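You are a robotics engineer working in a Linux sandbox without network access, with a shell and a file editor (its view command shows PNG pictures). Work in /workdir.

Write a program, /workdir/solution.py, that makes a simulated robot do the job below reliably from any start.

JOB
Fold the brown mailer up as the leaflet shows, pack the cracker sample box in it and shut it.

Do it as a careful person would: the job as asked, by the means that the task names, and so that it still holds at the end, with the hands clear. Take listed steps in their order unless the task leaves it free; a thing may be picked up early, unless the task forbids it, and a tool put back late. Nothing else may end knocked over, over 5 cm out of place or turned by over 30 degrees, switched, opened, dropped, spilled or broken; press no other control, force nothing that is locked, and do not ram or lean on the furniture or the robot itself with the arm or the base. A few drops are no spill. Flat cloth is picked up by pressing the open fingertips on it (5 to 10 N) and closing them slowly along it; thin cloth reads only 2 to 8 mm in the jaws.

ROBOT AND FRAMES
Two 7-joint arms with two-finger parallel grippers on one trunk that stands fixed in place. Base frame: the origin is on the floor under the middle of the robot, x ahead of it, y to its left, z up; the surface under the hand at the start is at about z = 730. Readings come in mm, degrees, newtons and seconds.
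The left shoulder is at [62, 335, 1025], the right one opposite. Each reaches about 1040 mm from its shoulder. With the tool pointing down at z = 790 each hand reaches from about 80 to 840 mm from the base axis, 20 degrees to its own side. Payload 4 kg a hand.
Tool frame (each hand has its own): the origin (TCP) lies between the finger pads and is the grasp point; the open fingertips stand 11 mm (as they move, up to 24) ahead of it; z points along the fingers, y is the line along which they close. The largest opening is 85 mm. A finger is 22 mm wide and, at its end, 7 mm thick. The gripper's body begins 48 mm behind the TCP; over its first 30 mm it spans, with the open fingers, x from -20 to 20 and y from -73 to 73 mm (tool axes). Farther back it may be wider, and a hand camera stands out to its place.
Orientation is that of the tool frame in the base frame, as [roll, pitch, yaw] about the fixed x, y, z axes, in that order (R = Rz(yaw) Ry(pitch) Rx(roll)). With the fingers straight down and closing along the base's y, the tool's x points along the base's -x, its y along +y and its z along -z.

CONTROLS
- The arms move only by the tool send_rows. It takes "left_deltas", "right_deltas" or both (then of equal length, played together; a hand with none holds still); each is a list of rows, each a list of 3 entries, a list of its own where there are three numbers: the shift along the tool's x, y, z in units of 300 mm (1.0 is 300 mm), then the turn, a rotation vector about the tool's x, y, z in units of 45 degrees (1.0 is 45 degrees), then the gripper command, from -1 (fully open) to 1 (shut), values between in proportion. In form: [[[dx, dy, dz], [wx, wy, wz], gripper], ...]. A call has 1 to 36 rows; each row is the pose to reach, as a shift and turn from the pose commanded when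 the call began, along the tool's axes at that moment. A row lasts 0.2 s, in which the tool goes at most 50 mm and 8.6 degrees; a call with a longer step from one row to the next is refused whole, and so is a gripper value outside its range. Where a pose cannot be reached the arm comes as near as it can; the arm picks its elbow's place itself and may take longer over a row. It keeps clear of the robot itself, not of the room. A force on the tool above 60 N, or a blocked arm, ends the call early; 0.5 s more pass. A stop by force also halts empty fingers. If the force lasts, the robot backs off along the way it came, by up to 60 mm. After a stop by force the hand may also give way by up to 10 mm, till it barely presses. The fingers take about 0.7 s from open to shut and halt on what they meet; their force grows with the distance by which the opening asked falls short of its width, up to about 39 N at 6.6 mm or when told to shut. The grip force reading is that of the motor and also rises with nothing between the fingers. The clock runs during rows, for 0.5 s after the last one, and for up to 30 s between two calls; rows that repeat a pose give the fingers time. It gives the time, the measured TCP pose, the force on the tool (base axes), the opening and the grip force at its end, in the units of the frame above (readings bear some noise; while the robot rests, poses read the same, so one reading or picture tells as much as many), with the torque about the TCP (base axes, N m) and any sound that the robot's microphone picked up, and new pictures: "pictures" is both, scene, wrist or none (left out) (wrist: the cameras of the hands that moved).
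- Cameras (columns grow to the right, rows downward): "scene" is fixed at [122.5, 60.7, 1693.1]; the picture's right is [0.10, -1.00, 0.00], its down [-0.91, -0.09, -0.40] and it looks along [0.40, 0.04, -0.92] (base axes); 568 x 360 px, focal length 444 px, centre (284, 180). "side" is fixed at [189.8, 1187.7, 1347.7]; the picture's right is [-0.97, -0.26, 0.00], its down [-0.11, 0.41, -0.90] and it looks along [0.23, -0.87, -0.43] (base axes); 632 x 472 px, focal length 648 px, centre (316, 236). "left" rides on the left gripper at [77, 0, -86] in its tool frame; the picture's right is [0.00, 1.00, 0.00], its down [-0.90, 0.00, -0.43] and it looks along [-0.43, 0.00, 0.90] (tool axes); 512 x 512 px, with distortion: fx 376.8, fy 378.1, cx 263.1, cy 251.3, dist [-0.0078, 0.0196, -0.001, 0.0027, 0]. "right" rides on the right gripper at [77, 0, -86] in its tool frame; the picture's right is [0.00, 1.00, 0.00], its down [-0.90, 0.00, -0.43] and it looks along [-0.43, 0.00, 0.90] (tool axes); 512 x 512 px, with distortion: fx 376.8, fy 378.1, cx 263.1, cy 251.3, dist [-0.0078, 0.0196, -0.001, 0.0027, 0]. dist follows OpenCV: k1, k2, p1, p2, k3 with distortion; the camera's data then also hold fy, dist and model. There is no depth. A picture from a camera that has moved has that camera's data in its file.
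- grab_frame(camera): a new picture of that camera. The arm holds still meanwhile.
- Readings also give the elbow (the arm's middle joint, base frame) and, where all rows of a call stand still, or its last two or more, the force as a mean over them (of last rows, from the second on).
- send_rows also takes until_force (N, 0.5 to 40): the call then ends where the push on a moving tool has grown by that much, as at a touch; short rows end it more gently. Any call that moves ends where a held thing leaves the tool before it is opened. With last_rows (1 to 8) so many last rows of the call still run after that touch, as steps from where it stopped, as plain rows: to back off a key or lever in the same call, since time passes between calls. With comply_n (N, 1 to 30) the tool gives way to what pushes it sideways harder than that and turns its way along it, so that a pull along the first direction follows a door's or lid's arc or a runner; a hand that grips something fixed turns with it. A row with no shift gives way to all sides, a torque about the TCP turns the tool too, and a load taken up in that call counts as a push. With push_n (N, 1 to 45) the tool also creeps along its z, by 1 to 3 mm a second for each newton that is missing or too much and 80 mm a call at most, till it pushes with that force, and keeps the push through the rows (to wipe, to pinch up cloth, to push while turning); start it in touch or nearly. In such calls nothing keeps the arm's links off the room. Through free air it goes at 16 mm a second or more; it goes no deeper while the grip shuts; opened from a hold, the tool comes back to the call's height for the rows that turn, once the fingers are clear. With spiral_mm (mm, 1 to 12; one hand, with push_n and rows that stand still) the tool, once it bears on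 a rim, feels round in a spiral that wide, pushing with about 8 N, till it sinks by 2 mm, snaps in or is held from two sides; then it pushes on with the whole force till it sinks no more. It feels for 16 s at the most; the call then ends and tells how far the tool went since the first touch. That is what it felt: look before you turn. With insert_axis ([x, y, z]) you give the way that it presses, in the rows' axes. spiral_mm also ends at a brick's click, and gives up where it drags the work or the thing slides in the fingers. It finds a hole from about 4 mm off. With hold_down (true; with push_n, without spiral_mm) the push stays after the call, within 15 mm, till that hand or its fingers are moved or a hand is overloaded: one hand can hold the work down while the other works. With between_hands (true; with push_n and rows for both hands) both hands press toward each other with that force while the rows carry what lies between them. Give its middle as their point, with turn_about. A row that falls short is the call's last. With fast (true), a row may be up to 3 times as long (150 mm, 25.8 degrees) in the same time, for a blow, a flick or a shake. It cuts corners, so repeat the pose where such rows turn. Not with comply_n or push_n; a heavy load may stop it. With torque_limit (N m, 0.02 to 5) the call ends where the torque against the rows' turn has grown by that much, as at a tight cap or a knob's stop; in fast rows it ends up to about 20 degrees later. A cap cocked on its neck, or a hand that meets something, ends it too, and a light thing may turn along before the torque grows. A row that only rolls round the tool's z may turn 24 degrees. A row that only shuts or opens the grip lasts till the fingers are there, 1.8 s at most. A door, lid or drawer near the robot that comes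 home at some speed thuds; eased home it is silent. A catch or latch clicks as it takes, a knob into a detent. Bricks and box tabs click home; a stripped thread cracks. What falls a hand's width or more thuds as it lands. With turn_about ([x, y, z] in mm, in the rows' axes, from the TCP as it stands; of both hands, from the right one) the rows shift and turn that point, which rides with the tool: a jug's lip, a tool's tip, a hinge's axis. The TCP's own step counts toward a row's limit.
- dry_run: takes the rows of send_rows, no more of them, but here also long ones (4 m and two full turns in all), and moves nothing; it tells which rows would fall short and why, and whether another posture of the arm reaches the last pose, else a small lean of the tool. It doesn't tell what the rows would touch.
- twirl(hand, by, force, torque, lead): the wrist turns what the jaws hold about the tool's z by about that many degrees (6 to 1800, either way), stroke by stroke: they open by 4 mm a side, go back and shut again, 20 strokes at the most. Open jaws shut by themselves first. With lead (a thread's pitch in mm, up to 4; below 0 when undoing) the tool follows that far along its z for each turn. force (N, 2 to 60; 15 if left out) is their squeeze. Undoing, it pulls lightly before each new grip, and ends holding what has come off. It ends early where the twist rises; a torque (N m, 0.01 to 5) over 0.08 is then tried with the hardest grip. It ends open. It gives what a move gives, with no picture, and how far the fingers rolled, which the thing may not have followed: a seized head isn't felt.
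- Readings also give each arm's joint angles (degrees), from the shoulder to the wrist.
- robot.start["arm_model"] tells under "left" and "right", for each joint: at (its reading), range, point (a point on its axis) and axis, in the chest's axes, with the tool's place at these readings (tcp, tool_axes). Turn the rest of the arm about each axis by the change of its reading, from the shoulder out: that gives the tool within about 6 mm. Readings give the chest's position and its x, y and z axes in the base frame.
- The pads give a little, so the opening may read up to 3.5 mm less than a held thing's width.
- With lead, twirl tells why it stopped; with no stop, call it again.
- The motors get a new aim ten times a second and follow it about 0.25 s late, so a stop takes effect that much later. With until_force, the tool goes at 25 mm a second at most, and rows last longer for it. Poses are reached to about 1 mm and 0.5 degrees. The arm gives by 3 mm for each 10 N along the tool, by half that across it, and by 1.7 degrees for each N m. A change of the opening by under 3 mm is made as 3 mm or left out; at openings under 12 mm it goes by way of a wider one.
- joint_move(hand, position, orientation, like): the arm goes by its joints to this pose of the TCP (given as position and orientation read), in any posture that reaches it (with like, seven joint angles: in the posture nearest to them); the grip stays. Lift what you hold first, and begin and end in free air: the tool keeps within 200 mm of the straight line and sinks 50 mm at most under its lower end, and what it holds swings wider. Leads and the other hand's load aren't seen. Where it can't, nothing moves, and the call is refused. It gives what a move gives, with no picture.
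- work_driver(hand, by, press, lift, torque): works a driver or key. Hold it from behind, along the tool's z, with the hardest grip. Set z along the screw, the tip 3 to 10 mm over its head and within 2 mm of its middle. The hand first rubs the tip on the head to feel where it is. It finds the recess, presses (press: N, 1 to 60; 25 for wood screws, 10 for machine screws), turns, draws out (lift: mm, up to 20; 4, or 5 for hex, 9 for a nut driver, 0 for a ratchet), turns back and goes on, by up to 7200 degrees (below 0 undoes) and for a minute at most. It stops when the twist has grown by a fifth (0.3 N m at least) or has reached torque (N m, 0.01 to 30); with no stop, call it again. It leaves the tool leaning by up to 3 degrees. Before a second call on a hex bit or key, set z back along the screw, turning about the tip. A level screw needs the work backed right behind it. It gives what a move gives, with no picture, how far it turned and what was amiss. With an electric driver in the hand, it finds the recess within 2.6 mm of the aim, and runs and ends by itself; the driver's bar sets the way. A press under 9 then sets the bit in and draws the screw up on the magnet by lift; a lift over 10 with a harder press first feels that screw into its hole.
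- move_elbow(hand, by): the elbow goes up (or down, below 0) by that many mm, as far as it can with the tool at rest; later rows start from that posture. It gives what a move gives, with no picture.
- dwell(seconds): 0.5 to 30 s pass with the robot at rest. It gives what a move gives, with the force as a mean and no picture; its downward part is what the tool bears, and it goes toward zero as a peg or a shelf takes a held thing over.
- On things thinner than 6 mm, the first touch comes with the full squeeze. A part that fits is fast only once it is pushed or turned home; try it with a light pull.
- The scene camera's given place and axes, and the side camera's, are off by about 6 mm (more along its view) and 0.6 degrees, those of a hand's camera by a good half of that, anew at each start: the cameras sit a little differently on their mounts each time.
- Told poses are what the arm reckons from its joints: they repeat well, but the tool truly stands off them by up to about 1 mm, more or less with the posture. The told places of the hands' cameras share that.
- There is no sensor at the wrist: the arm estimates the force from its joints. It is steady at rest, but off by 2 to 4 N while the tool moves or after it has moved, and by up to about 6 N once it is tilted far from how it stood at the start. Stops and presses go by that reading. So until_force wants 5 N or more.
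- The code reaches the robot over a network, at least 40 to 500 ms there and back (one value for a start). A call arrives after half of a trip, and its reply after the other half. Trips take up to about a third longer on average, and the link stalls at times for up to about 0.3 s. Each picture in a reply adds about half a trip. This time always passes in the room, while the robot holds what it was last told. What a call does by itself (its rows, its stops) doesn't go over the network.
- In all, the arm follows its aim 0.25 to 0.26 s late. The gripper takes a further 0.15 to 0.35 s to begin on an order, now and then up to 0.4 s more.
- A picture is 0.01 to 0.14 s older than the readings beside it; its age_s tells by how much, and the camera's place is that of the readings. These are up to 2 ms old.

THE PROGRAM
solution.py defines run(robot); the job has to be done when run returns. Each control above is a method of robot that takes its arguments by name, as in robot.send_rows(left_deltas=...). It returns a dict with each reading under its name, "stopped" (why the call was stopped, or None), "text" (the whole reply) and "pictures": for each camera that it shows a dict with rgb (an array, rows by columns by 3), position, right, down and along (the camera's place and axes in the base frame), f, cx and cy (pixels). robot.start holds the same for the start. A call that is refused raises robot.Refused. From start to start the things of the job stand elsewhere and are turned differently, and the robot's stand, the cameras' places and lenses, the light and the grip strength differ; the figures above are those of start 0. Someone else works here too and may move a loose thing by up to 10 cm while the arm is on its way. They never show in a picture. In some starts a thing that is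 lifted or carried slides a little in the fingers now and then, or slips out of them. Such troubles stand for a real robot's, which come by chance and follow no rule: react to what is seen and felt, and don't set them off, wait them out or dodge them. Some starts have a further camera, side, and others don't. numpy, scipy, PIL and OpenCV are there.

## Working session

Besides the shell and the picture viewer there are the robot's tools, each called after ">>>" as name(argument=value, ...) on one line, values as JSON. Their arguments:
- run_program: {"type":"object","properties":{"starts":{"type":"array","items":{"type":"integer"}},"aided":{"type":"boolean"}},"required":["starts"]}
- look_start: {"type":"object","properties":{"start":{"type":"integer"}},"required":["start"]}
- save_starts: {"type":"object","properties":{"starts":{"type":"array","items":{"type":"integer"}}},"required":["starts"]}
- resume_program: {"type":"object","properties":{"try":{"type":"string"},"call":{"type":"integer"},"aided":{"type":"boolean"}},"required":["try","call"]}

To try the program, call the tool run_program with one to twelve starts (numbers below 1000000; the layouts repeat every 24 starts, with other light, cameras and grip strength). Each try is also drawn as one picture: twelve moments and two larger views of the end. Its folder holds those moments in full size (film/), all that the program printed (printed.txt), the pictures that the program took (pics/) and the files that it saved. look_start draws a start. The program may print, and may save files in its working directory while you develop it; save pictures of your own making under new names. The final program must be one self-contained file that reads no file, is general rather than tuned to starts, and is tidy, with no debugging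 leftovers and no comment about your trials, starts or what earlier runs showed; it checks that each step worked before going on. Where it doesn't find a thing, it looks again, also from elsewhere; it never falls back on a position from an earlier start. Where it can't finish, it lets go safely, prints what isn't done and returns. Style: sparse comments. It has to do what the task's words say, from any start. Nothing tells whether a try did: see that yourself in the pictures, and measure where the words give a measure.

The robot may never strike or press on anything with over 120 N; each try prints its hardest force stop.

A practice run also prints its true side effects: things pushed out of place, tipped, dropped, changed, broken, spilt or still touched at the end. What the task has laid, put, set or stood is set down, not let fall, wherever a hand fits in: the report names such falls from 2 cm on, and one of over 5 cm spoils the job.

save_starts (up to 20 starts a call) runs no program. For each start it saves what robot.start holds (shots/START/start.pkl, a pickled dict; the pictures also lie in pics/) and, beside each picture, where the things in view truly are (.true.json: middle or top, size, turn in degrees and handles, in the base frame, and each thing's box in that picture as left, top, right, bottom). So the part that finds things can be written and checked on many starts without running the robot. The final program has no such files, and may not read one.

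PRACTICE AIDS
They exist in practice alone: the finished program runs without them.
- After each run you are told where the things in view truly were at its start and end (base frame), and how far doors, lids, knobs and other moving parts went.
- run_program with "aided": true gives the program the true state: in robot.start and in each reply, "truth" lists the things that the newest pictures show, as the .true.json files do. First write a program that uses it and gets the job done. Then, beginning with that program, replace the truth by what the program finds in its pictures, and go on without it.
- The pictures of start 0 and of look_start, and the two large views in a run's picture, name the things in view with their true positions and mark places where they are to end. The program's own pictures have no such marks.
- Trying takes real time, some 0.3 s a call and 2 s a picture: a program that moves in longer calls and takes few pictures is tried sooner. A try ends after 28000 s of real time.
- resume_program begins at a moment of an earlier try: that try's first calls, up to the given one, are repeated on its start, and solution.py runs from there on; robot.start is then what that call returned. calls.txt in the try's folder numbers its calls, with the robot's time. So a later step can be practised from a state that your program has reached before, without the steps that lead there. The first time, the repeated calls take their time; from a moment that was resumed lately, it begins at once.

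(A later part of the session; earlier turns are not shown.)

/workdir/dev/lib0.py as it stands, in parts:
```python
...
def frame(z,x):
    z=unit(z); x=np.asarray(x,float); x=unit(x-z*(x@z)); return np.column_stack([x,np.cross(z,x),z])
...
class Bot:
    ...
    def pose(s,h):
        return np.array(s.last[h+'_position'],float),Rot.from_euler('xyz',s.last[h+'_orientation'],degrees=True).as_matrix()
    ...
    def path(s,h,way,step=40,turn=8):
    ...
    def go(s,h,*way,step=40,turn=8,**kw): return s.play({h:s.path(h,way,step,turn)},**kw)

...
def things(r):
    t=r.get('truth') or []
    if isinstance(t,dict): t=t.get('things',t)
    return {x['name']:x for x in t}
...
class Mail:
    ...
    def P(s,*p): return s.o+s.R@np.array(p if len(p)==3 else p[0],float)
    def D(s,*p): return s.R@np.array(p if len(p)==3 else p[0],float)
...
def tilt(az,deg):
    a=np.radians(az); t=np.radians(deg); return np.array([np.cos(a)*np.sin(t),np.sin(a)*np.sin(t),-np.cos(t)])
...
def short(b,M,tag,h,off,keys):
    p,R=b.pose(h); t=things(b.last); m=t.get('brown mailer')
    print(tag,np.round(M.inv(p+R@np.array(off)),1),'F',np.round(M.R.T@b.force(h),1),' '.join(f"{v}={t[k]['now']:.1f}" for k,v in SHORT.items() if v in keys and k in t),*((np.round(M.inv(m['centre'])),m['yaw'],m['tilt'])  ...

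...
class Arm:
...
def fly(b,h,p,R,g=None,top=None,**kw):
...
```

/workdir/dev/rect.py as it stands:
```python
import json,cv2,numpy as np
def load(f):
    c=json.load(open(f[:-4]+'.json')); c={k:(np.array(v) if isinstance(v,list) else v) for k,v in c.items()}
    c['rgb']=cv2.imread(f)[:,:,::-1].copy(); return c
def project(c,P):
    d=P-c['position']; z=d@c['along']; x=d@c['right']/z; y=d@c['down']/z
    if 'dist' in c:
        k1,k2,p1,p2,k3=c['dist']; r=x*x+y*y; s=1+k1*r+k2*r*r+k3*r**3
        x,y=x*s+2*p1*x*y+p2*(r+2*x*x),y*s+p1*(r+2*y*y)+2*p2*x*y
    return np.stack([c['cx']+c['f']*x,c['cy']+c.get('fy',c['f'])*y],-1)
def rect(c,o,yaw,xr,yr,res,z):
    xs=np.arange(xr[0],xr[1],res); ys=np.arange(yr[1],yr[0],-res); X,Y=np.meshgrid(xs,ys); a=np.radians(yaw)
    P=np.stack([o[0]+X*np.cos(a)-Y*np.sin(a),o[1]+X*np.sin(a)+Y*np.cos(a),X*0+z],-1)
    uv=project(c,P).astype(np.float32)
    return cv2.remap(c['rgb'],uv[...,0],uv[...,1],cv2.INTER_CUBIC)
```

View /workdir/start0/pics/000_scene.png

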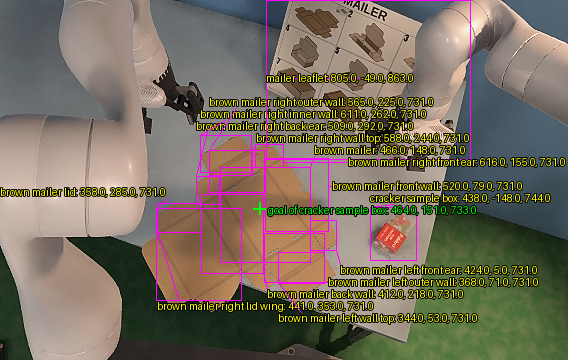

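View /workdir/start0/pics/000_side.png

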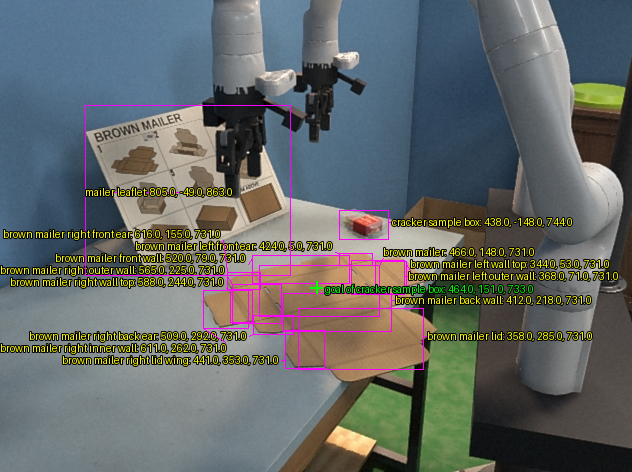

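View /workdir/v/all0.png

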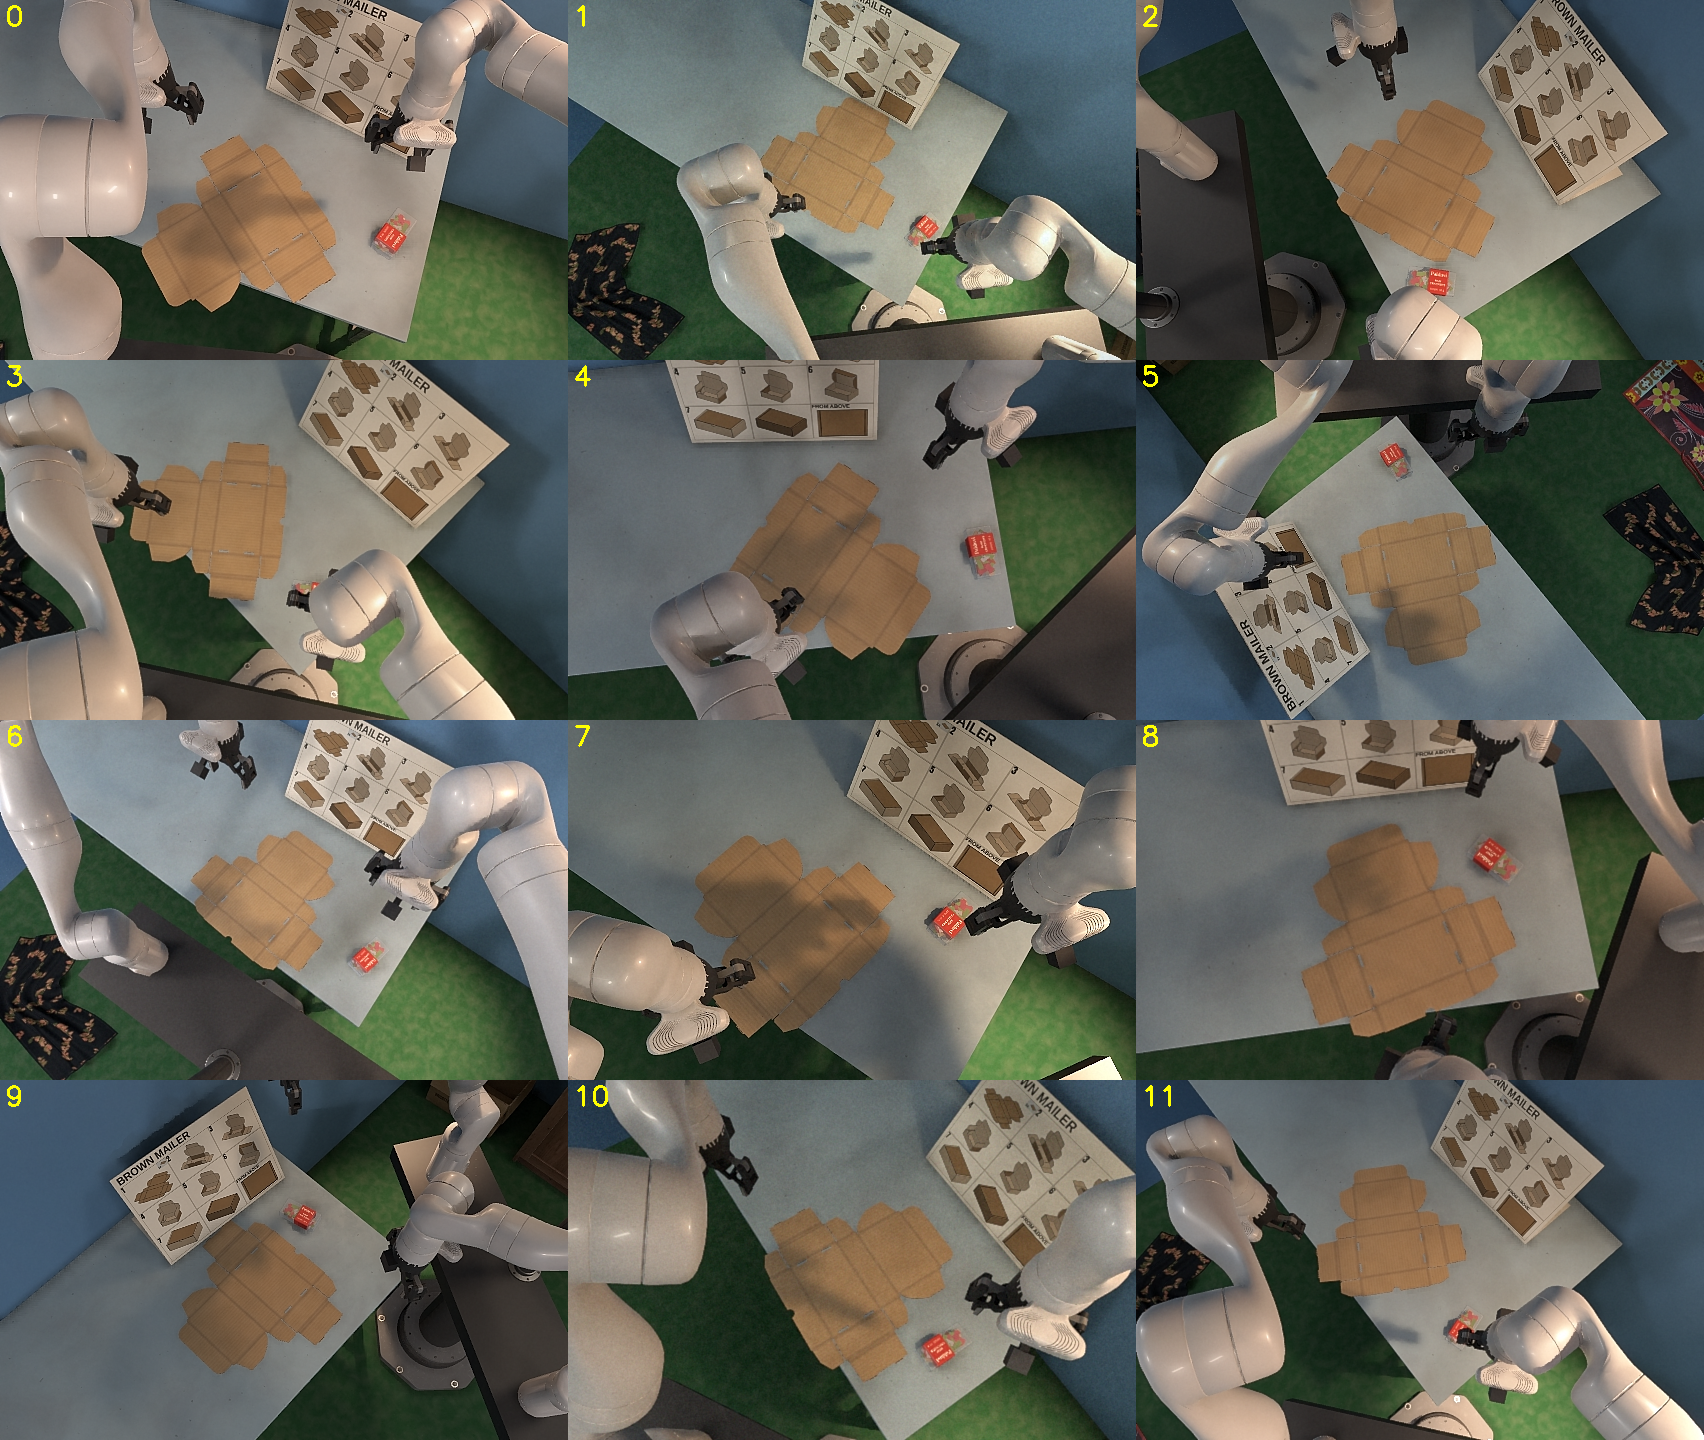

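```bash
cd /workdir; cat shots/5/*.true.json | head -c 200; ls shots/5 shots/5/pics; python3 -c "
import json,glob
for f in glob.glob('shots/5/pics/*scene*.true.json'):
    t=json.load(open(f)); 
    t=t if isinstance(t,list) else t.get('things',t)
    for x in t: print(x)
"
```

```text
shots/5:
pics
start.pkl

shots/5/pics:
000_left.json
000_left.png
000_left.true.json
000_right.json
000_right.png
000_right.true.json
000_scene.json
000_scene.png
000_scene.true.json
000_side.json
000_side.png
000_side.true.json
{'name': 'brown mailer', 'centre': [601.0, -102.0, 731.0], 'size': [196.0, 123.0, 3.0], 'yaw': -83.0, 'tilt': 0, 'foot_top_z': [730.0, 733.0], 'box': [244, 171, 322, 229]}
{'name': 'cracker sample box', 'centre': [317.0, -142.0, 744.0], 'size': [110.0, 54.0, 28.0], 'yaw': -154.0, 'tilt': 0, 'foot_top_z': [730.0, 758.0], 'box': [241, 78, 277, 122]}
{'name': 'brown mailer inside', 'top': [605.0, -101.0, 733.0], 'size': [152.0, 96.0], 'yaw': -83.0}
{'name': 'mailer leaflet', 'centre': [692.0, -435.0, 863.0], 'size': [420.0, 193.0, 265.0], 'yaw': -154.0, 'tilt': 0, 'foot_top_z': [730.0, 995.0], 'box': [79, 161, 234, 360]}
{'name': 'brown mailer right inner wall', 'centre': [622.0, -285.0, 731.0], 'handles': [[624.0, -303.0, 731.0]], 'moves': 'turns', 'axis': [-0.99, -0.11, 0.0], 'pivot': [619.0, -259.0, 731.0], 'now': 0.0, 'shut_open': [90.0, 0.0], 'box': [205, 191, 231, 235]}
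{'name': 'brown mailer right wall top', 'centre': [618.0, -256.0, 731.0], 'moves': 'turns', 'axis': [-0.99, -0.11, 0.0], 'pivot': [618.0, -252.0, 731.0], 'now': 0.0, 'shut_open': [90.0, 0.0], 'box': [223, 191, 233, 232]}
{'name': 'brown mailer right front ear', 'centre': [528.0, -233.0, 731.0], 'handles': [[535.0, -255.0, 731.0]], 'moves': 'turns', 'axis': [-0.99, -0.11, 0.0], 'pivot': [523.0, -206.0, 731.0], 'now': -0.0, 'shut_open': [90.0, 0.0], 'box': [222, 168, 245, 188]}
{'name': 'brown mailer right outer wall', 'centre': [615.0, -226.0, 731.0], 'moves': 'turns', 'axis': [-0.99, -0.11, 0.0], 'pivot': [612.0, -200.0, 731.0], 'now': 0.0, 'shut_open': [90.0, 0.0], 'box': [225, 185, 252, 234]}
{'name': 'brown mailer left front ear', 'centre': [501.0, 10.0, 731.0], 'handles': [[502.0, 32.0, 731.0]], 'moves': 'turns', 'axis': [0.99, 0.11, 0.0], 'pivot': [502.0, -18.0, 731.0], 'now': -0.0, 'shut_open': [90.0, 0.0], 'box': [308, 152, 331, 170]}
{'name': 'brown mailer right back ear', 'centre': [701.0, -213.0, 731.0], 'handles': [[699.0, -236.0, 731.0]], 'moves': 'turns', 'axis': [-0.99, -0.11, 0.0], 'pivot': [700.0, -186.0, 731.0], 'now': 0.0, 'shut_open': [90.0, 0.0], 'box': [234, 230, 257, 249]}
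{'name': 'brown mailer left inner wall', 'centre': [580.0, 81.0, 731.0], 'handles': [[578.0, 99.0, 731.0]], 'moves': 'turns', 'axis': [0.99, 0.11, 0.0], 'pivot': [583.0, 55.0, 731.0], 'now': 0.0, 'shut_open': [90.0, 0.0], 'box': [334, 165, 360, 209]}
{'name': 'brown mailer left wall top', 'centre': [583.0, 52.0, 731.0], 'moves': 'turns', 'axis': [0.99, 0.11, 0.0], 'pivot': [584.0, 48.0, 731.0], 'now': 0.0, 'shut_open': [90.0, 0.0], 'box': [332, 168, 343, 210]}
{'name': 'brown mailer front wall', 'centre': [514.0, -112.0, 731.0], 'moves': 'turns', 'axis': [-0.11, 0.99, 0.0], 'pivot': [540.0, -109.0, 731.0], 'now': 0.0, 'shut_open': [90.0, 0.0], 'box': [241, 153, 312, 185]}
{'name': 'brown mailer left outer wall', 'centre': [587.0, 22.0, 731.0], 'moves': 'turns', 'axis': [0.99, 0.11, 0.0], 'pivot': [590.0, -4.0, 731.0], 'now': 0.0, 'shut_open': [90.0, 0.0], 'box': [313, 167, 341, 215]}
{'name': 'brown mailer right lid wing', 'centre': [788.0, -187.0, 731.0], 'handles': [[804.0, -202.0, 731.0]], 'moves': 'turns', 'axis': [-0.99, -0.11, 0.0], 'pivot': [782.0, -169.0, 731.0], 'now': 0.0, 'shut_open': [90.0, 0.0], 'box': [249, 248, 268, 288]}
{'name': 'brown mailer back wall', 'centre': [688.0, -92.0, 731.0], 'moves': 'turns', 'axis': [0.11, -0.99, 0.0], 'pivot': [662.0, -95.0, 731.0], 'now': -0.0, 'shut_open': [90.0, 0.0], 'box': [253, 215, 325, 248]}cat: 'shots/5/*.true.json': No such file or directory
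```

```bash
cd /workdir; cat > dev/map.py <<'E'
import sys; sys.path.insert(0,'dev')
from rect import *
ims=[]
for s in range(24):
    c=load(f'shots/{s}/pics/000_scene.png')
    im=rect(c,(0,0),-90,(-700,600),(0,1100),4.5,730)[:,:,::-1].copy()
    px=lambda x,y:(int((-y+700)/4.5),int((1100-x)/4.5))
    t=json.load(open(f'shots/{s}/pics/000_scene.true.json')); t=t if isinstance(t,list) else t.get('things',t)
    for x in t:
        if x['name'] in('mailer leaflet','cracker sample box'):
            a=np.radians(x['yaw']); u=np.array([np.cos(a),np.sin(a)]); v=np.array([-u[1],u[0]]); o=np.array(x['centre'][:2])
            cv2.polylines(im,[np.array([px(*(o+i*u*x['size'][0]/2+j*v*x['size'][1]/2)) for i,j in((1,1),(1,-1),(-1,-1),(-1,1))])],True,(0,0,255),1)
    for x in (400,500,600):
        for y in (0,100,200): cv2.circle(im,px(x,y),1,(255,255,0),-1)
    for y in(335,-335): cv2.circle(im,px(62,y),int(720/4.5),(0,255,255),1)
    cv2.putText(im,str(s),(3,15),0,0.5,(0,255,255),1); ims.append(im)
cv2.imwrite('v/a.png',np.vstack([np.hstack(ims[i:i+6]) for i in range(0,24,6)]))
E
python3 dev/map.py
```

```text
(no output)
```

View /workdir/v/a.png

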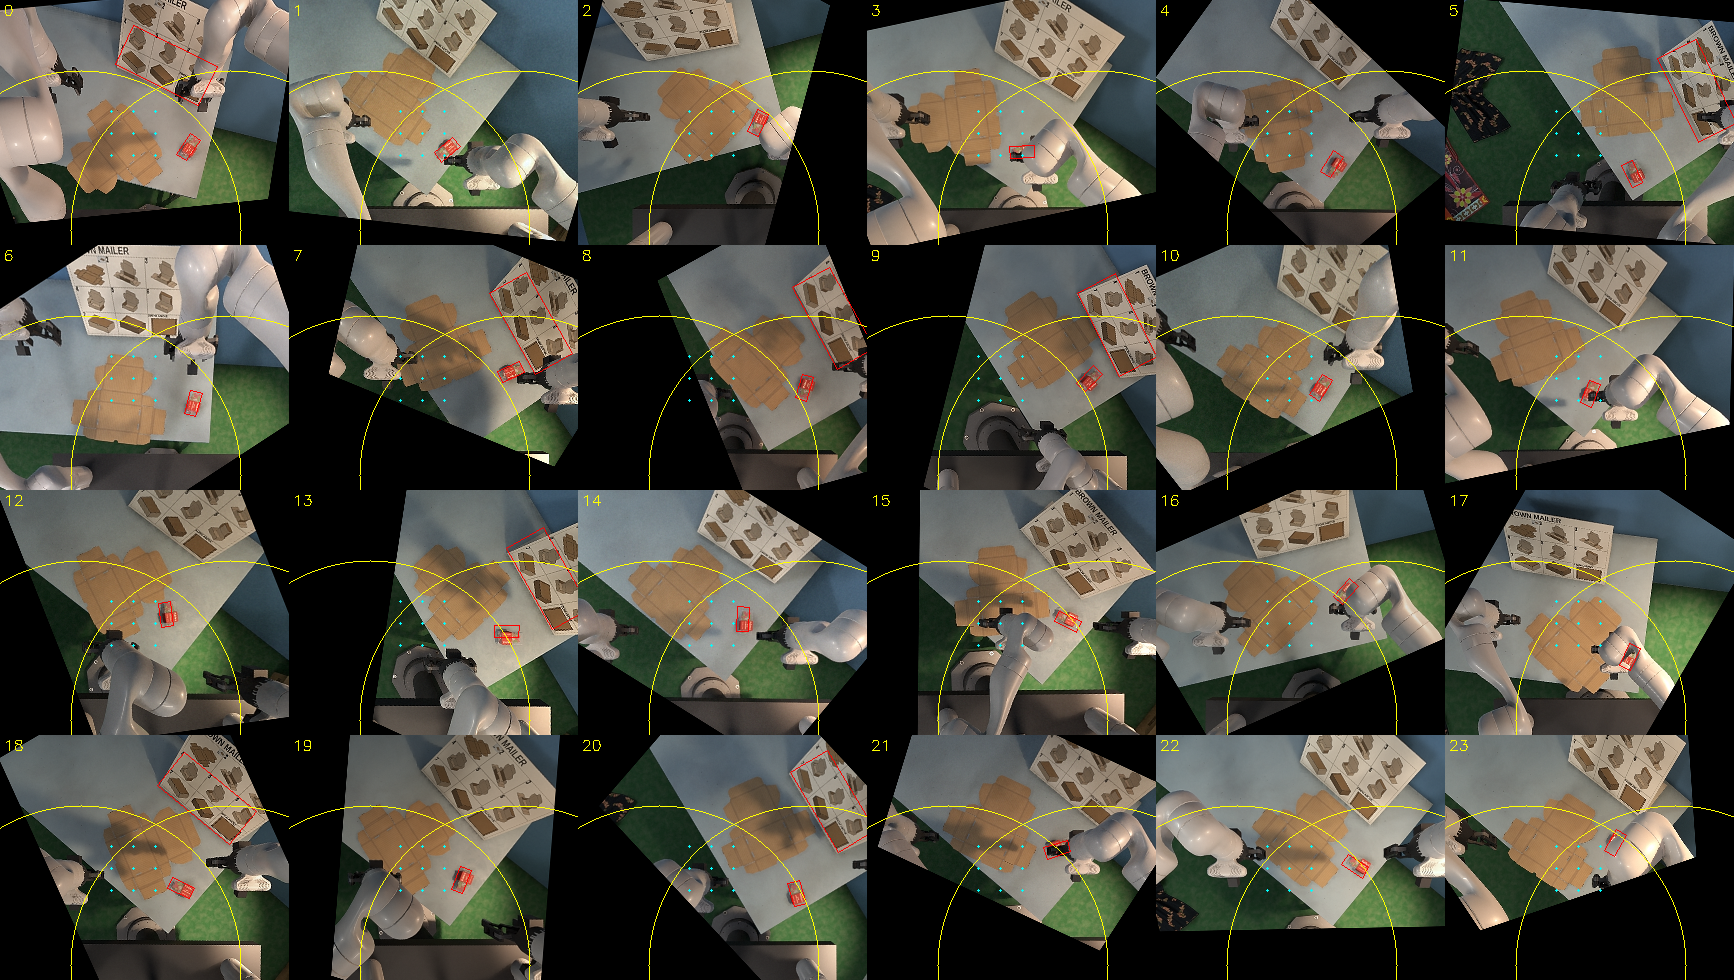

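```bash
cd /workdir; cat dev/e6.py; cat runs/015_start5/calls.txt | tail -30; tail -12 runs/015_start5/printed.txt; ls runs/015_start5 runs/015_start5/film
```

```text
def run(robot):
    b=Bot(robot); print(list(robot.start.keys())); b.arm={k:Arm(b.r.start,k) for k in b.cmd}
    m=things(robot.start)['brown mailer']; M=Mail(*m['centre'][:2],m['yaw'])
    R=frame(M.D(tilt(90,8)),M.D(1,0,0)); s=np.sign(R[:,1]@M.D(0,-1,0)); off=np.array([0,s*42.5,11.])
    at=lambda y,z:(M.P(55,y,z)-R@off,R,85)
    def arc(a):
        t=np.radians(a); return at(-61.4-(53 if a<70 else 36)*np.cos(t),1+max(0,36*np.sin(t)-5))
    lo=5
    for hi in (45,70,90,110,130,145):
        b.go('right',at(-122,1),arc(lo),step=20); b.go('right',*[arc(a) for a in np.linspace(lo,hi,6)]); short(b,M,f'fold {hi}','right',off,('F',))
        b.go('right',at(-122,8),step=20); short(b,M,f'   back','right',off,('F',))
        lo=things(b.last)['brown mailer front wall']['now']
    for i in range(2):
        b.last=robot.dwell(seconds=5); short(b,M,f'   wait','right',off,('F',))
5 13.7 s send_rows
6 14.8 s send_rows
7 16.0 s send_rows
8 16.7 s send_rows
9 17.5 s send_rows
10 18.2 s send_rows
11 19.0 s send_rows
12 19.7 s send_rows
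13 21.5 s send_rows
14 23.2 s send_rows
15 24.3 s send_rows
16 26.1 s send_rows
17 27.8 s send_rows
18 29.4 s send_rows
19 31.2 s send_rows
20 33.1 s send_rows
21 34.0 s send_rows
22 35.8 s send_rows
23 37.1 s send_rows
24 38.4 s send_rows
25 40.2 s send_rows
26 41.5 s send_rows
27 42.7 s send_rows
28 44.4 s send_rows
29 46.0 s send_rows
30 47.3 s send_rows
31 49.1 s send_rows
32 50.6 s send_rows
33 56.2 s dwell
34 61.7 s dwell
fold 70 [ 54.9 -78.5  32.4] F [ 2.2 -8.7  3.7] F=61.1 [-1.  7.  1.] -81.0 0
   back [  55.6 -122.1    7.4] F [-1.3 -0.9 -0.9] F=27.6 [-1.  7.  1.] -81.0 0
fold 90 [ 54.8 -64.1  32.9] F [-0.4 -5.3  2.1] F=76.9 [-1.  7.  1.] -81.0 0
   back [  55.6 -121.9    8.1] F [ 0.2 -1.5  0.3] F=36.1 [-1.  7.  1.] -81.0 0
fold 110 [ 54.3 -52.6  32.1] F [-0.7 -7.2  5.4] F=93.6 [-1.  7.  1.] -81.0 0
   back [  54.9 -122.8    8.3] F [-0.7 -1.2  0.8] F=44.8 [-1.  7.  1.] -81.0 0
fold 130 [ 54.7 -39.3  27.1] F [-0.5 -3.4  8. ] F=118.6 [-1.  7.  1.] -81.0 0
   back [  55.3 -122.5    8.5] F [-1.1 -3.5  0. ] F=58.3 [-1.  7.  1.] -81.0 0
fold 145 [ 54.8 -33.   21.6] F [-1.2 -5.7  9.3] F=135.1 [-1.  7.  1.] -81.0 0
   back [  55.4 -122.3    7.7] F [0.1 1.3 1.3] F=67.6 [-1.  7.  1.] -81.0 0
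   wait [  55.4 -122.3    7.9] F [-0.2  1.3  1.6] F=67.6 [-1.  7.  1.] -81.0 0
   wait [  55.5 -122.2    7.9] F [-0.2  1.3  1.3] F=67.6 [-1.  7.  1.] -81.0 0
runs/015_start5:
calls.txt
film
film.png
printed.txt
solution.py

runs/015_start5/film:
00_0s.png
01_9s.png
02_15s.png
03_21s.png
04_28s.png
05_33s.png
06_38s.png
07_44s.png
08_51s.png
09_56s.png
10_62s.png
11_62s.png
```

```bash
cd /workdir; cat > dev/e8.py <<'E'
def run(robot):
    b=Bot(robot); b.arm={k:Arm(b.r.start,k) for k in b.cmd}
    m=things(robot.start)['brown mailer']; M=Mail(*m['centre'][:2],m['yaw'])
    R=frame(M.D(tilt(90,5)),M.D(1,0,0)); s=np.sign(R[:,1]@M.D(0,-1,0)); off=np.array([0,s*42.5,11.])
    at=lambda y,z,x=70:(M.P(x,y,z)-R@off,R,85)
    K=('F','rfe')
    sh=lambda t:short(b,M,t,'right',off,K)
    b.go('right',at(-122,36),at(-80,36),at(-40,34),step=20)
    for z in (16,9,4,-2):
        b.go('right',at(-32,26),at(-24,z),(None,None),step=12); sh(f'fold z{z}')
        b.go('right',at(-40,36),at(-90,36),step=20); sh('  rest')
        b.go('right',at(-40,34),step=20)
    b.go('right',at(-90,36),at(-90,70),at(-40,70),at(-40,38),step=25)
    for y,z in ((-70,38),(-85,25),(-92,3)):
        b.go('right',at(-66,38),at(y,z),(None,None),step=12); sh(f'pull {y} {z}')
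        b.go('right',at(-66,38),at(-40,38),step=20); sh('  rest')
    b.go('right',at(-40,70),at(-125,70),at(-125,8),at(-100,8),at(-70,34),at(-40,34),at(-32,26),at(-24,0),(None,None),step=16); sh('refold')
    b.go('right',at(-40,36),at(-90,36),step=20); sh('  rest')
    b.go('right',at(-90,70),at(-40,70,135),at(-40,15,135),step=25)
    for y in (-65,-80,-95):
        b.go('right',at(y,15,130),(None,None),step=10); sh(f'ear out {y}')
        b.go('right',at(-40,15,130),step=20); sh('  rest')
E
cat dev/lib0.py dev/e8.py > solution.py
```

```text
(no output)
```

>>> resume_program(try="015_start5", call=32, aided=true)

```text
start 5: the program ran to its end; ended at 99 s after 29 calls; force stops 0; side effects: mailer is still touched; picture: runs/017_start5/film.png
truly, at the start (base frame, mm): brown mailer middle [601.0, -102.0, 731.0], turned -83.0 degrees; cracker sample box middle [317.0, -142.0, 744.0], turned -154.0 degrees; brown mailer inside top [605.0, -101.0, 733.0], turned -83.0 degrees; mailer leaflet middle [692.0, -435.0, 863.0], turned -154.0 degrees; brown mailer right inner wall middle [622.0, -285.0, 731.0], turned to 0.0 degrees (shut 90.0, open 0.0); brown mailer right wall top middle [618.0, -256.0, 731.0], turned to 0.0 degrees (shut 90.0, open 0.0); brown mailer right front ear middle [528.0, -233.0, 731.0], turned to -0.0 degrees (shut 90.0, open 0.0); brown mailer right outer wall middle [615.0, -226.0, 731.0], turned to 0.0 degrees (shut 90.0, open 0.0); brown mailer left front ear middle [501.0, 10.0, 731.0], turned to -0.0 degrees (shut 90.0, open 0.0); brown mailer right back ear middle [701.0, -213.0, 731.0], turned to 0.0 degrees (shut 90.0, open 0.0); brown mailer left inner wall middle [580.0, 81.0, 731.0], turned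 to 0.0 degrees (shut 90.0, open 0.0); brown mailer left wall top middle [583.0, 52.0, 731.0], turned to 0.0 degrees (shut 90.0, open 0.0); brown mailer front wall middle [514.0, -112.0, 731.0], turned to 0.0 degrees (shut 90.0, open 0.0); brown mailer left outer wall middle [587.0, 22.0, 731.0], turned to 0.0 degrees (shut 90.0, open 0.0); brown mailer right lid wing middle [788.0, -187.0, 731.0], turned to 0.0 degrees (shut 90.0, open 0.0); brown mailer back wall middle [688.0, -92.0, 731.0], turned to -0.0 degrees (shut 90.0, open 0.0)
truly, at the end (base frame, mm): brown mailer middle [608.0, -100.0, 731.0], turned -81.0 degrees; cracker sample box middle [317.0, -142.0, 744.0], turned -154.0 degrees; brown mailer inside top [612.0, -100.0, 733.0], turned -81.0 degrees; brown mailer right outer wall middle [627.0, -224.0, 732.0], turned to 0.2 degrees (shut 90.0, open 0.0); brown mailer right wall top middle [632.0, -253.0, 732.0], turned to -0.0 degrees (shut 90.0, open 0.0); brown mailer right inner wall middle [637.0, -282.0, 732.0], turned to -0.0 degrees (shut 90.0, open 0.0); brown mailer back wall middle [695.0, -87.0, 732.0], turned to 0.0 degrees (shut 90.0, open 0.0); brown mailer right back ear middle [713.0, -207.0, 732.0], turned to 0.2 degrees (shut 90.0, open 0.0); brown mailer right front ear middle [546.0, -227.0, 755.0], turned to -39.3 degrees (shut 90.0, open 0.0); brown mailer front wall middle [544.0, -110.0, 758.0], turned to 83.7 degrees (shut 90.0, open 0.0); brown mailer left outer wall middle [589.0, 23.0, 732.0], turned to 0.2 degrees (shut 90.0, open 0.0); brown mailer left back ear middle [675.0, 34.0, 732.0], turned to 0.1 degrees (shut 90.0, open 0.0); brown mailer lid middle [780.0, -73.0, 732.0], turned to -0.0 degrees (shut 90.0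, open 0.0); brown mailer left front ear middle [510.0, 2.0, 755.0], turned to -39.0 degrees (shut 90.0, open 0.0); brown mailer left wall top middle [584.0, 53.0, 732.0], turned to 0.0 degrees (shut 90.0, open 0.0); brown mailer right lid wing middle [799.0, -178.0, 732.0], turned to 0.0 degrees (shut 90.0, open 0.0)
truly, parts that move: brown mailer right inner wall turns from 90 (shut) to 0 (open) degrees: 0 at the start, 0 to 0 on the way, -0 at the end; brown mailer right wall top turns from 90 (shut) to 0 (open) degrees: 0 at the start, 0 to 0 on the way, -0 at the end; brown mailer right front ear turns from 90 (shut) to 0 (open) degrees: -0 at the start, -78.6 to -0 on the way, -39.3 at the end; brown mailer right outer wall turns from 90 (shut) to 0 (open) degrees: 0 at the start, 0 to 0.2 on the way, 0.2 at the end; brown mailer left front ear turns from 90 (shut) to 0 (open) degrees: -0 at the start, -78.6 to -0 on the way, -39 at the end; brown mailer right back ear turns from 90 (shut) to 0 (open) degrees: 0 at the start, 0 to 0.2 on the way, 0.2 at the end; brown mailer left inner wall turns from 90 (shut) to 0 (open) degrees: 0 at the start, 0 to 0 on the way, 0 at the end; brown mailer left wall top turns from 90 (shut) to 0 (open) degrees: 0 at the start, 0 to 0 on the way, 0 at the end
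fold z16 [ 69.4 -30.1  22.6] F [ -1.9 -13.7  12.4] F=144.8 rfe=-20.9 [0. 0. 1.] -81.0 0
  rest [ 69.5 -90.4  36.5] F [ 0.6 -0.9  0.4] F=74.6 rfe=-7.6 [0. 0. 1.] -81.0 0
fold z9 [ 69.5 -28.   20.9] F [ -0.3 -12.9  19.3] F=148.6 rfe=-31.6 [0. 0. 1.] -81.0 0
  rest [ 69.7 -90.3  36.1] F [-0.8 -1.8  1.1] F=79.3 rfe=-15.1 [0. 0. 1.] -81.0 0
fold z4 [ 69.6 -26.   18.4] F [ -1.4 -10.9  22.1] F=153.3 rfe=-48.7 [0. 0. 1.] -81.0 0
  rest [ 69.6 -90.7  35.9] F [ 1.2 -0.8  0.7] F=83.4 rfe=-30.7 [0. 0. 1.] -81.0 0
fold z-2 [ 70.1 -27.7  11.6] F [  1.  -12.8  21.5] F=161.0 rfe=-78.1 [0. 0. 1.] -81.0 0
  rest [ 69.7 -90.   36.7] F [-1.7 -0.3  3.1] F=87.5 rfe=-37.0 [0. 0. 1.] -81.0 0
pull -70 38 [ 69.6 -67.9  38.8] F [ 0.6  2.  -0.5] F=75.3 rfe=-30.5 [ 1. -3.  2.] -81.0 1
  rest [ 70.3 -40.6  38. ] F [ 0.7 -2.2 -0.9] F=79.8 rfe=-30.2 [ 1. -3.  1.] -81.0 0
pull -85 25 [ 69.8 -77.8  35.8] F [ 1.   7.2 13. ] F=75.1 rfe=-29.9 [ 0. -4.  2.] -81.0 1
  rest [ 70.4 -40.7  37.4] F [ 0.8 -0.5  1.1] F=79.7 rfe=-29.5 [ 0. -4.  1.] -81.0 0
pull -92 3 [ 69.2 -81.1  25.6] F [ 1.3  9.  32.6] F=79.3 rfe=-29.4 [ 0. -4.  1.] -81.0 0
  rest [ 70.2 -40.1  37.9] F [ 0.7 -0.5  0.9] F=79.6 rfe=-29.4 [ 0. -4.  1.] -81.0 0
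refold [ 70.1 -26.1  14.6] F [  0.8 -14.6  26.4] F=161.1 rfe=-78.6 [ 0. -4.  1.] -81.0 0
  rest [ 69.1 -90.4  36. ] F [-1.1 -0.2  0.5] F=90.0 rfe=-39.0 [ 0. -4.  1.] -81.0 0
ear out -65 [129.7 -65.7  15.1] F [ 0.1 -0.7  0.3] F=90.0 rfe=-39.0 [ 0. -4.  1.] -81.0 0
  rest [130.9 -40.5  14.8] F [ 0.2 -0.5  0. ] F=90.0 rfe=-39.0 [ 0. -4.  1.] -81.0 0
ear out -80 [129.5 -80.1  15.2] F [-0.2  0.6  0.2] F=84.1 rfe=-45.6 [ 0. -4.  1.] -81.0 0
  rest [130.7 -40.8  14.8] F [ 0.7 -0.8  1. ] F=84.1 rfe=-39.3 [ 0. -4.  1.] -81.0 0
ear out -95 [129.9 -95.5  15.4] F [-0.3 -0.2  1. ] F=83.7 rfe=-57.3 [ 0. -4.  1.] -81.0 0
  rest [130.8 -40.7  14.8] F [ 0.  -1.8 -1.3] F=83.7 rfe=-39.3 [ 0. -4.  1.] -81.0 0
```

```bash
cd /workdir; cat > dev/e9.py <<'E'
def run(robot):
    b=Bot(robot)
    R=frame([0,0.43,-0.9],[0,-1,0]); R=frame([0,-0.43,-0.9],[0,1,0])
    fly(b,'left',np.array([420,60,1330.])-R@np.array([77,0,-86.]),R,85)
    for x in ([1,0,0],[0,0,1]):
        fly(b,'right',np.array([420,110,900.]),frame([0,1,0],x),85)
        for g in (85,30,0):
            b.go('right',(None,None,g),(None,None,g),(None,None,g),(None,None,g)); robot.grab_frame(camera='left'); print(b.pose('right'))
E
cat dev/lib0.py dev/e9.py > solution.py
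```

```text
(no output)
```

>>> run_program(starts=[2])

```text
start 2: the program ran to its end; ended at 32 s after 15 calls; force stops 0; side effects: none; picture: runs/018_start2/film.png
truly, at the start (base frame, mm): brown mailer middle [551.0, 104.0, 731.0], turned -44.0 degrees; cracker sample box middle [546.0, -108.0, 744.0], turned -24.0 degrees; brown mailer inside top [553.0, 106.0, 733.0], turned -44.0 degrees; brown mailer left lid wing middle [597.0, 304.0, 731.0], turned to 0.0 degrees (shut 90.0, open 0.0); brown mailer left back ear middle [524.0, 251.0, 731.0], turned to 0.0 degrees (shut 90.0, open 0.0); brown mailer lid middle [672.0, 229.0, 731.0], turned to -0.0 degrees (shut 90.0, open 0.0); brown mailer left outer wall middle [461.0, 191.0, 731.0], turned to 0.0 degrees (shut 90.0, open 0.0); brown mailer left wall top middle [440.0, 212.0, 731.0], turned to 0.0 degrees (shut 90.0, open 0.0); brown mailer back wall middle [612.0, 167.0, 731.0], turned to -0.0 degrees (shut 90.0, open 0.0); brown mailer left inner wall middle [419.0, 232.0, 731.0], turned to 0.0 degrees (shut 90.0, open 0.0); brown mailer tuck flap middle [730.0, 288.0, 731.0], turned to -0.0 degrees (shut 90.0, open 0.0); brown mailer right front ear middle [578.0, -44.0, 731.0], turned to -0.0 degrees (shut 90.0, open 0.0); brown mailer left front ear middle [403.0, 127.0, 731.0], turned to -0.0 degrees (shut 90.0, open 0.0); brown mailer right lid wing middle [750.0, 156.0, 731.0], turned to 0.0 degrees (shut 90.0, open 0.0); brown mailer front wall middle [489.0, 41.0, 731.0], turned to 0.0 degrees (shut 90.0, open 0.0); brown mailer right inner wall middle [683.0, -25.0, 731.0], turned to 0.0 degrees (shut 90.0, open 0.0)
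truly, at the end (base frame, mm): brown mailer middle [551.0, 104.0, 731.0], turned -44.0 degrees; cracker sample box middle [546.0, -108.0, 744.0], turned -24.0 degrees; brown mailer inside top [553.0, 106.0, 733.0], turned -44.0 degrees; brown mailer left front ear middle [403.0, 127.0, 731.0], turned to -0.0 degrees (shut 90.0, open 0.0); brown mailer left outer wall middle [461.0, 191.0, 731.0], turned to 0.0 degrees (shut 90.0, open 0.0); brown mailer front wall middle [489.0, 41.0, 731.0], turned to 0.0 degrees (shut 90.0, open 0.0); brown mailer left wall top middle [440.0, 212.0, 731.0], turned to 0.0 degrees (shut 90.0, open 0.0); brown mailer left inner wall middle [419.0, 232.0, 731.0], turned to 0.0 degrees (shut 90.0, open 0.0); brown mailer left back ear middle [524.0, 251.0, 731.0], turned to 0.0 degrees (shut 90.0, open 0.0); brown mailer back wall middle [612.0, 167.0, 731.0], turned to -0.0 degrees (shut 90.0, open 0.0); brown mailer right front ear middle [578.0, -44.0, 731.0], turned to -0.0 degrees (shut 90.0, open 0.0); brown mailer right outer wall middle [640.0, 16.0, 731.0], turned to 0.0 degrees (shut 90.0, open 0.0); brown mailer left lid wing middle [597.0, 304.0, 731.0], turned to 0.0 degrees (shut 90.0, open 0.0); brown mailer right wall top middle [662.0, -4.0, 731.0], turned to 0.0 degrees (shut 90.0, open 0.0); brown mailer lid middle [672.0, 229.0, 731.0], turned to -0.0 degrees (shut 90.0, open 0.0); brown mailer right back ear middle [699.0, 81.0, 731.0], turned to 0.0 degrees (shut 90.0, open 0.0)
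truly, parts that move: brown mailer left lid wing turns from 90 (shut) to 0 (open) degrees: 0 at the start, 0 to 0 on the way, 0 at the end; brown mailer left back ear turns from 90 (shut) to 0 (open) degrees: 0 at the start, 0 to 0 on the way, 0 at the end; brown mailer lid turns from 90 (shut) to 0 (open) degrees: -0 at the start, -0 to -0 on the way, -0 at the end; brown mailer left outer wall turns from 90 (shut) to 0 (open) degrees: 0 at the start, 0 to 0 on the way, 0 at the end; brown mailer left wall top turns from 90 (shut) to 0 (open) degrees: 0 at the start, 0 to 0 on the way, 0 at the end; brown mailer back wall turns from 90 (shut) to 0 (open) degrees: -0 at the start, -0 to -0 on the way, -0 at the end; brown mailer left inner wall turns from 90 (shut) to 0 (open) degrees: 0 at the start, 0 to 0 on the way, 0 at the end; brown mailer tuck flap turns from 90 (shut) to 0 (open) degrees: -0 at the start, -0 to -0 on the way, -0 at the end
fly left [  28.   23.  -14.   39.  -14.  102. -135.] [28.8, 22.7, -11.4, 38.8, -15.5, 102.0, -134.4]
fly right [-26. 108. -80. 114. -63.   1.  83.] [-25.8, 108.6, -80.8, 114.0, -58.3, 0.6, 79.1]
(array([419.7, 109.8, 899.7]), array([[ 1.,  0., -0.],
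       [ 0.,  0.,  1.],
       [ 0., -1.,  0.]]))
(array([419.7, 109.8, 899.7]), array([[ 1.,  0., -0.],
       [ 0.,  0.,  1.],
       [ 0., -1.,  0.]]))
(array([419.7, 109.8, 899.7]), array([[ 1.,  0., -0.],
       [ 0.,  0.,  1.],
       [ 0., -1.,  0.]]))
fly right [-26. 109. -81. 114. -13.   0. 124.] [-25.8, 108.9, -81.0, 113.9, -8.5, 0.5, 119.8]
(array([420. , 109.5, 900. ]), array([[ 0.,  1.,  0.],
       [ 0., -0.,  1.],
       [ 1., -0., -0.]]))
(array([420. , 109.5, 900. ]), array([[-0.,  1.,  0.],
       [-0., -0.,  1.],
       [ 1.,  0.,  0.]]))
(array([420. , 109.5, 900. ]), array([[-0.,  1., -0.],
       [ 0.,  0.,  1.],
       [ 1.,  0., -0.]]))
```

```bash
cd /workdir; ls runs/018_start2/pics; cat > /tmp/h.py <<'E'
import sys,glob; sys.path.insert(0,'dev')
from rect import *
fs=sorted(glob.glob('runs/018_start2/pics/*left.png'))[-6:]
ims=[]
for f in fs:
    c=load(f); im=rect(c,(420,110),0,(-125,125),(-260,40),0.5,900)[:,:,::-1].copy()
    im=(255*(im/255.)**0.6).astype(np.uint8)
    for x in range(-120,121,20):
        for y in range(-260,41,20): cv2.circle(im,((x+125)*2,(40-y)*2),1,(0,255,255) if x%100 and y%100 else (0,0,255),-1)
    ims.append(im)
cv2.imwrite('v/a.png',np.vstack([np.hstack(ims[:3]),np.hstack(ims[3:])]))
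E
python3 /tmp/h.py
```

```text
000_left.json
000_left.png
000_right.json
000_right.png
000_scene.json
000_scene.png
000_side.json
000_side.png
006_left.json
006_left.png
008_left.json
008_left.png
011_left.json
011_left.png
015_left.json
015_left.png
017_left.json
017_left.png
020_left.json
020_left.png
```

View /workdir/v/a.png

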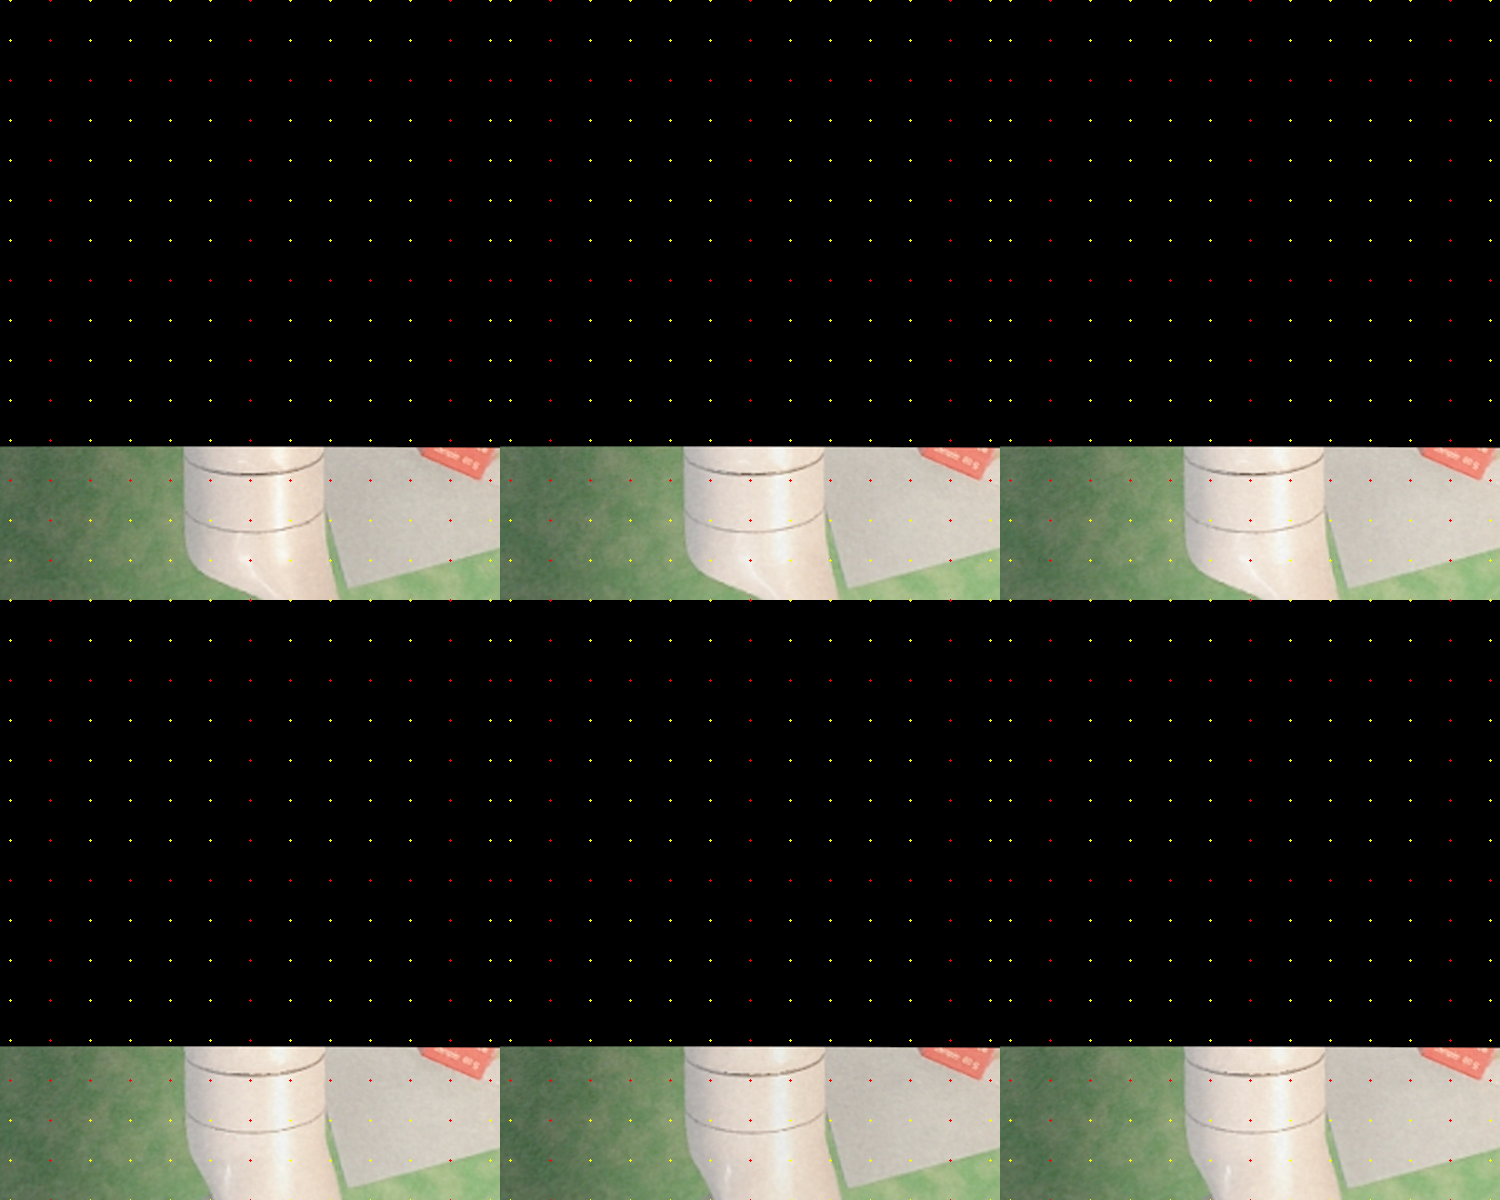

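```bash
cd /workdir; sed -i 's/R=frame(\[0,0.43,-0.9\],\[0,-1,0\]); R=frame(\[0,-0.43,-0.9\],\[0,1,0\])/R=frame([0,0.43,-0.9],[0,1,0])/; s/\[420,60,1330.\]/[420,10,1280.]/' dev/e9.py; cat dev/lib0.py dev/e9.py > solution.py
```

```text
(no output)
```

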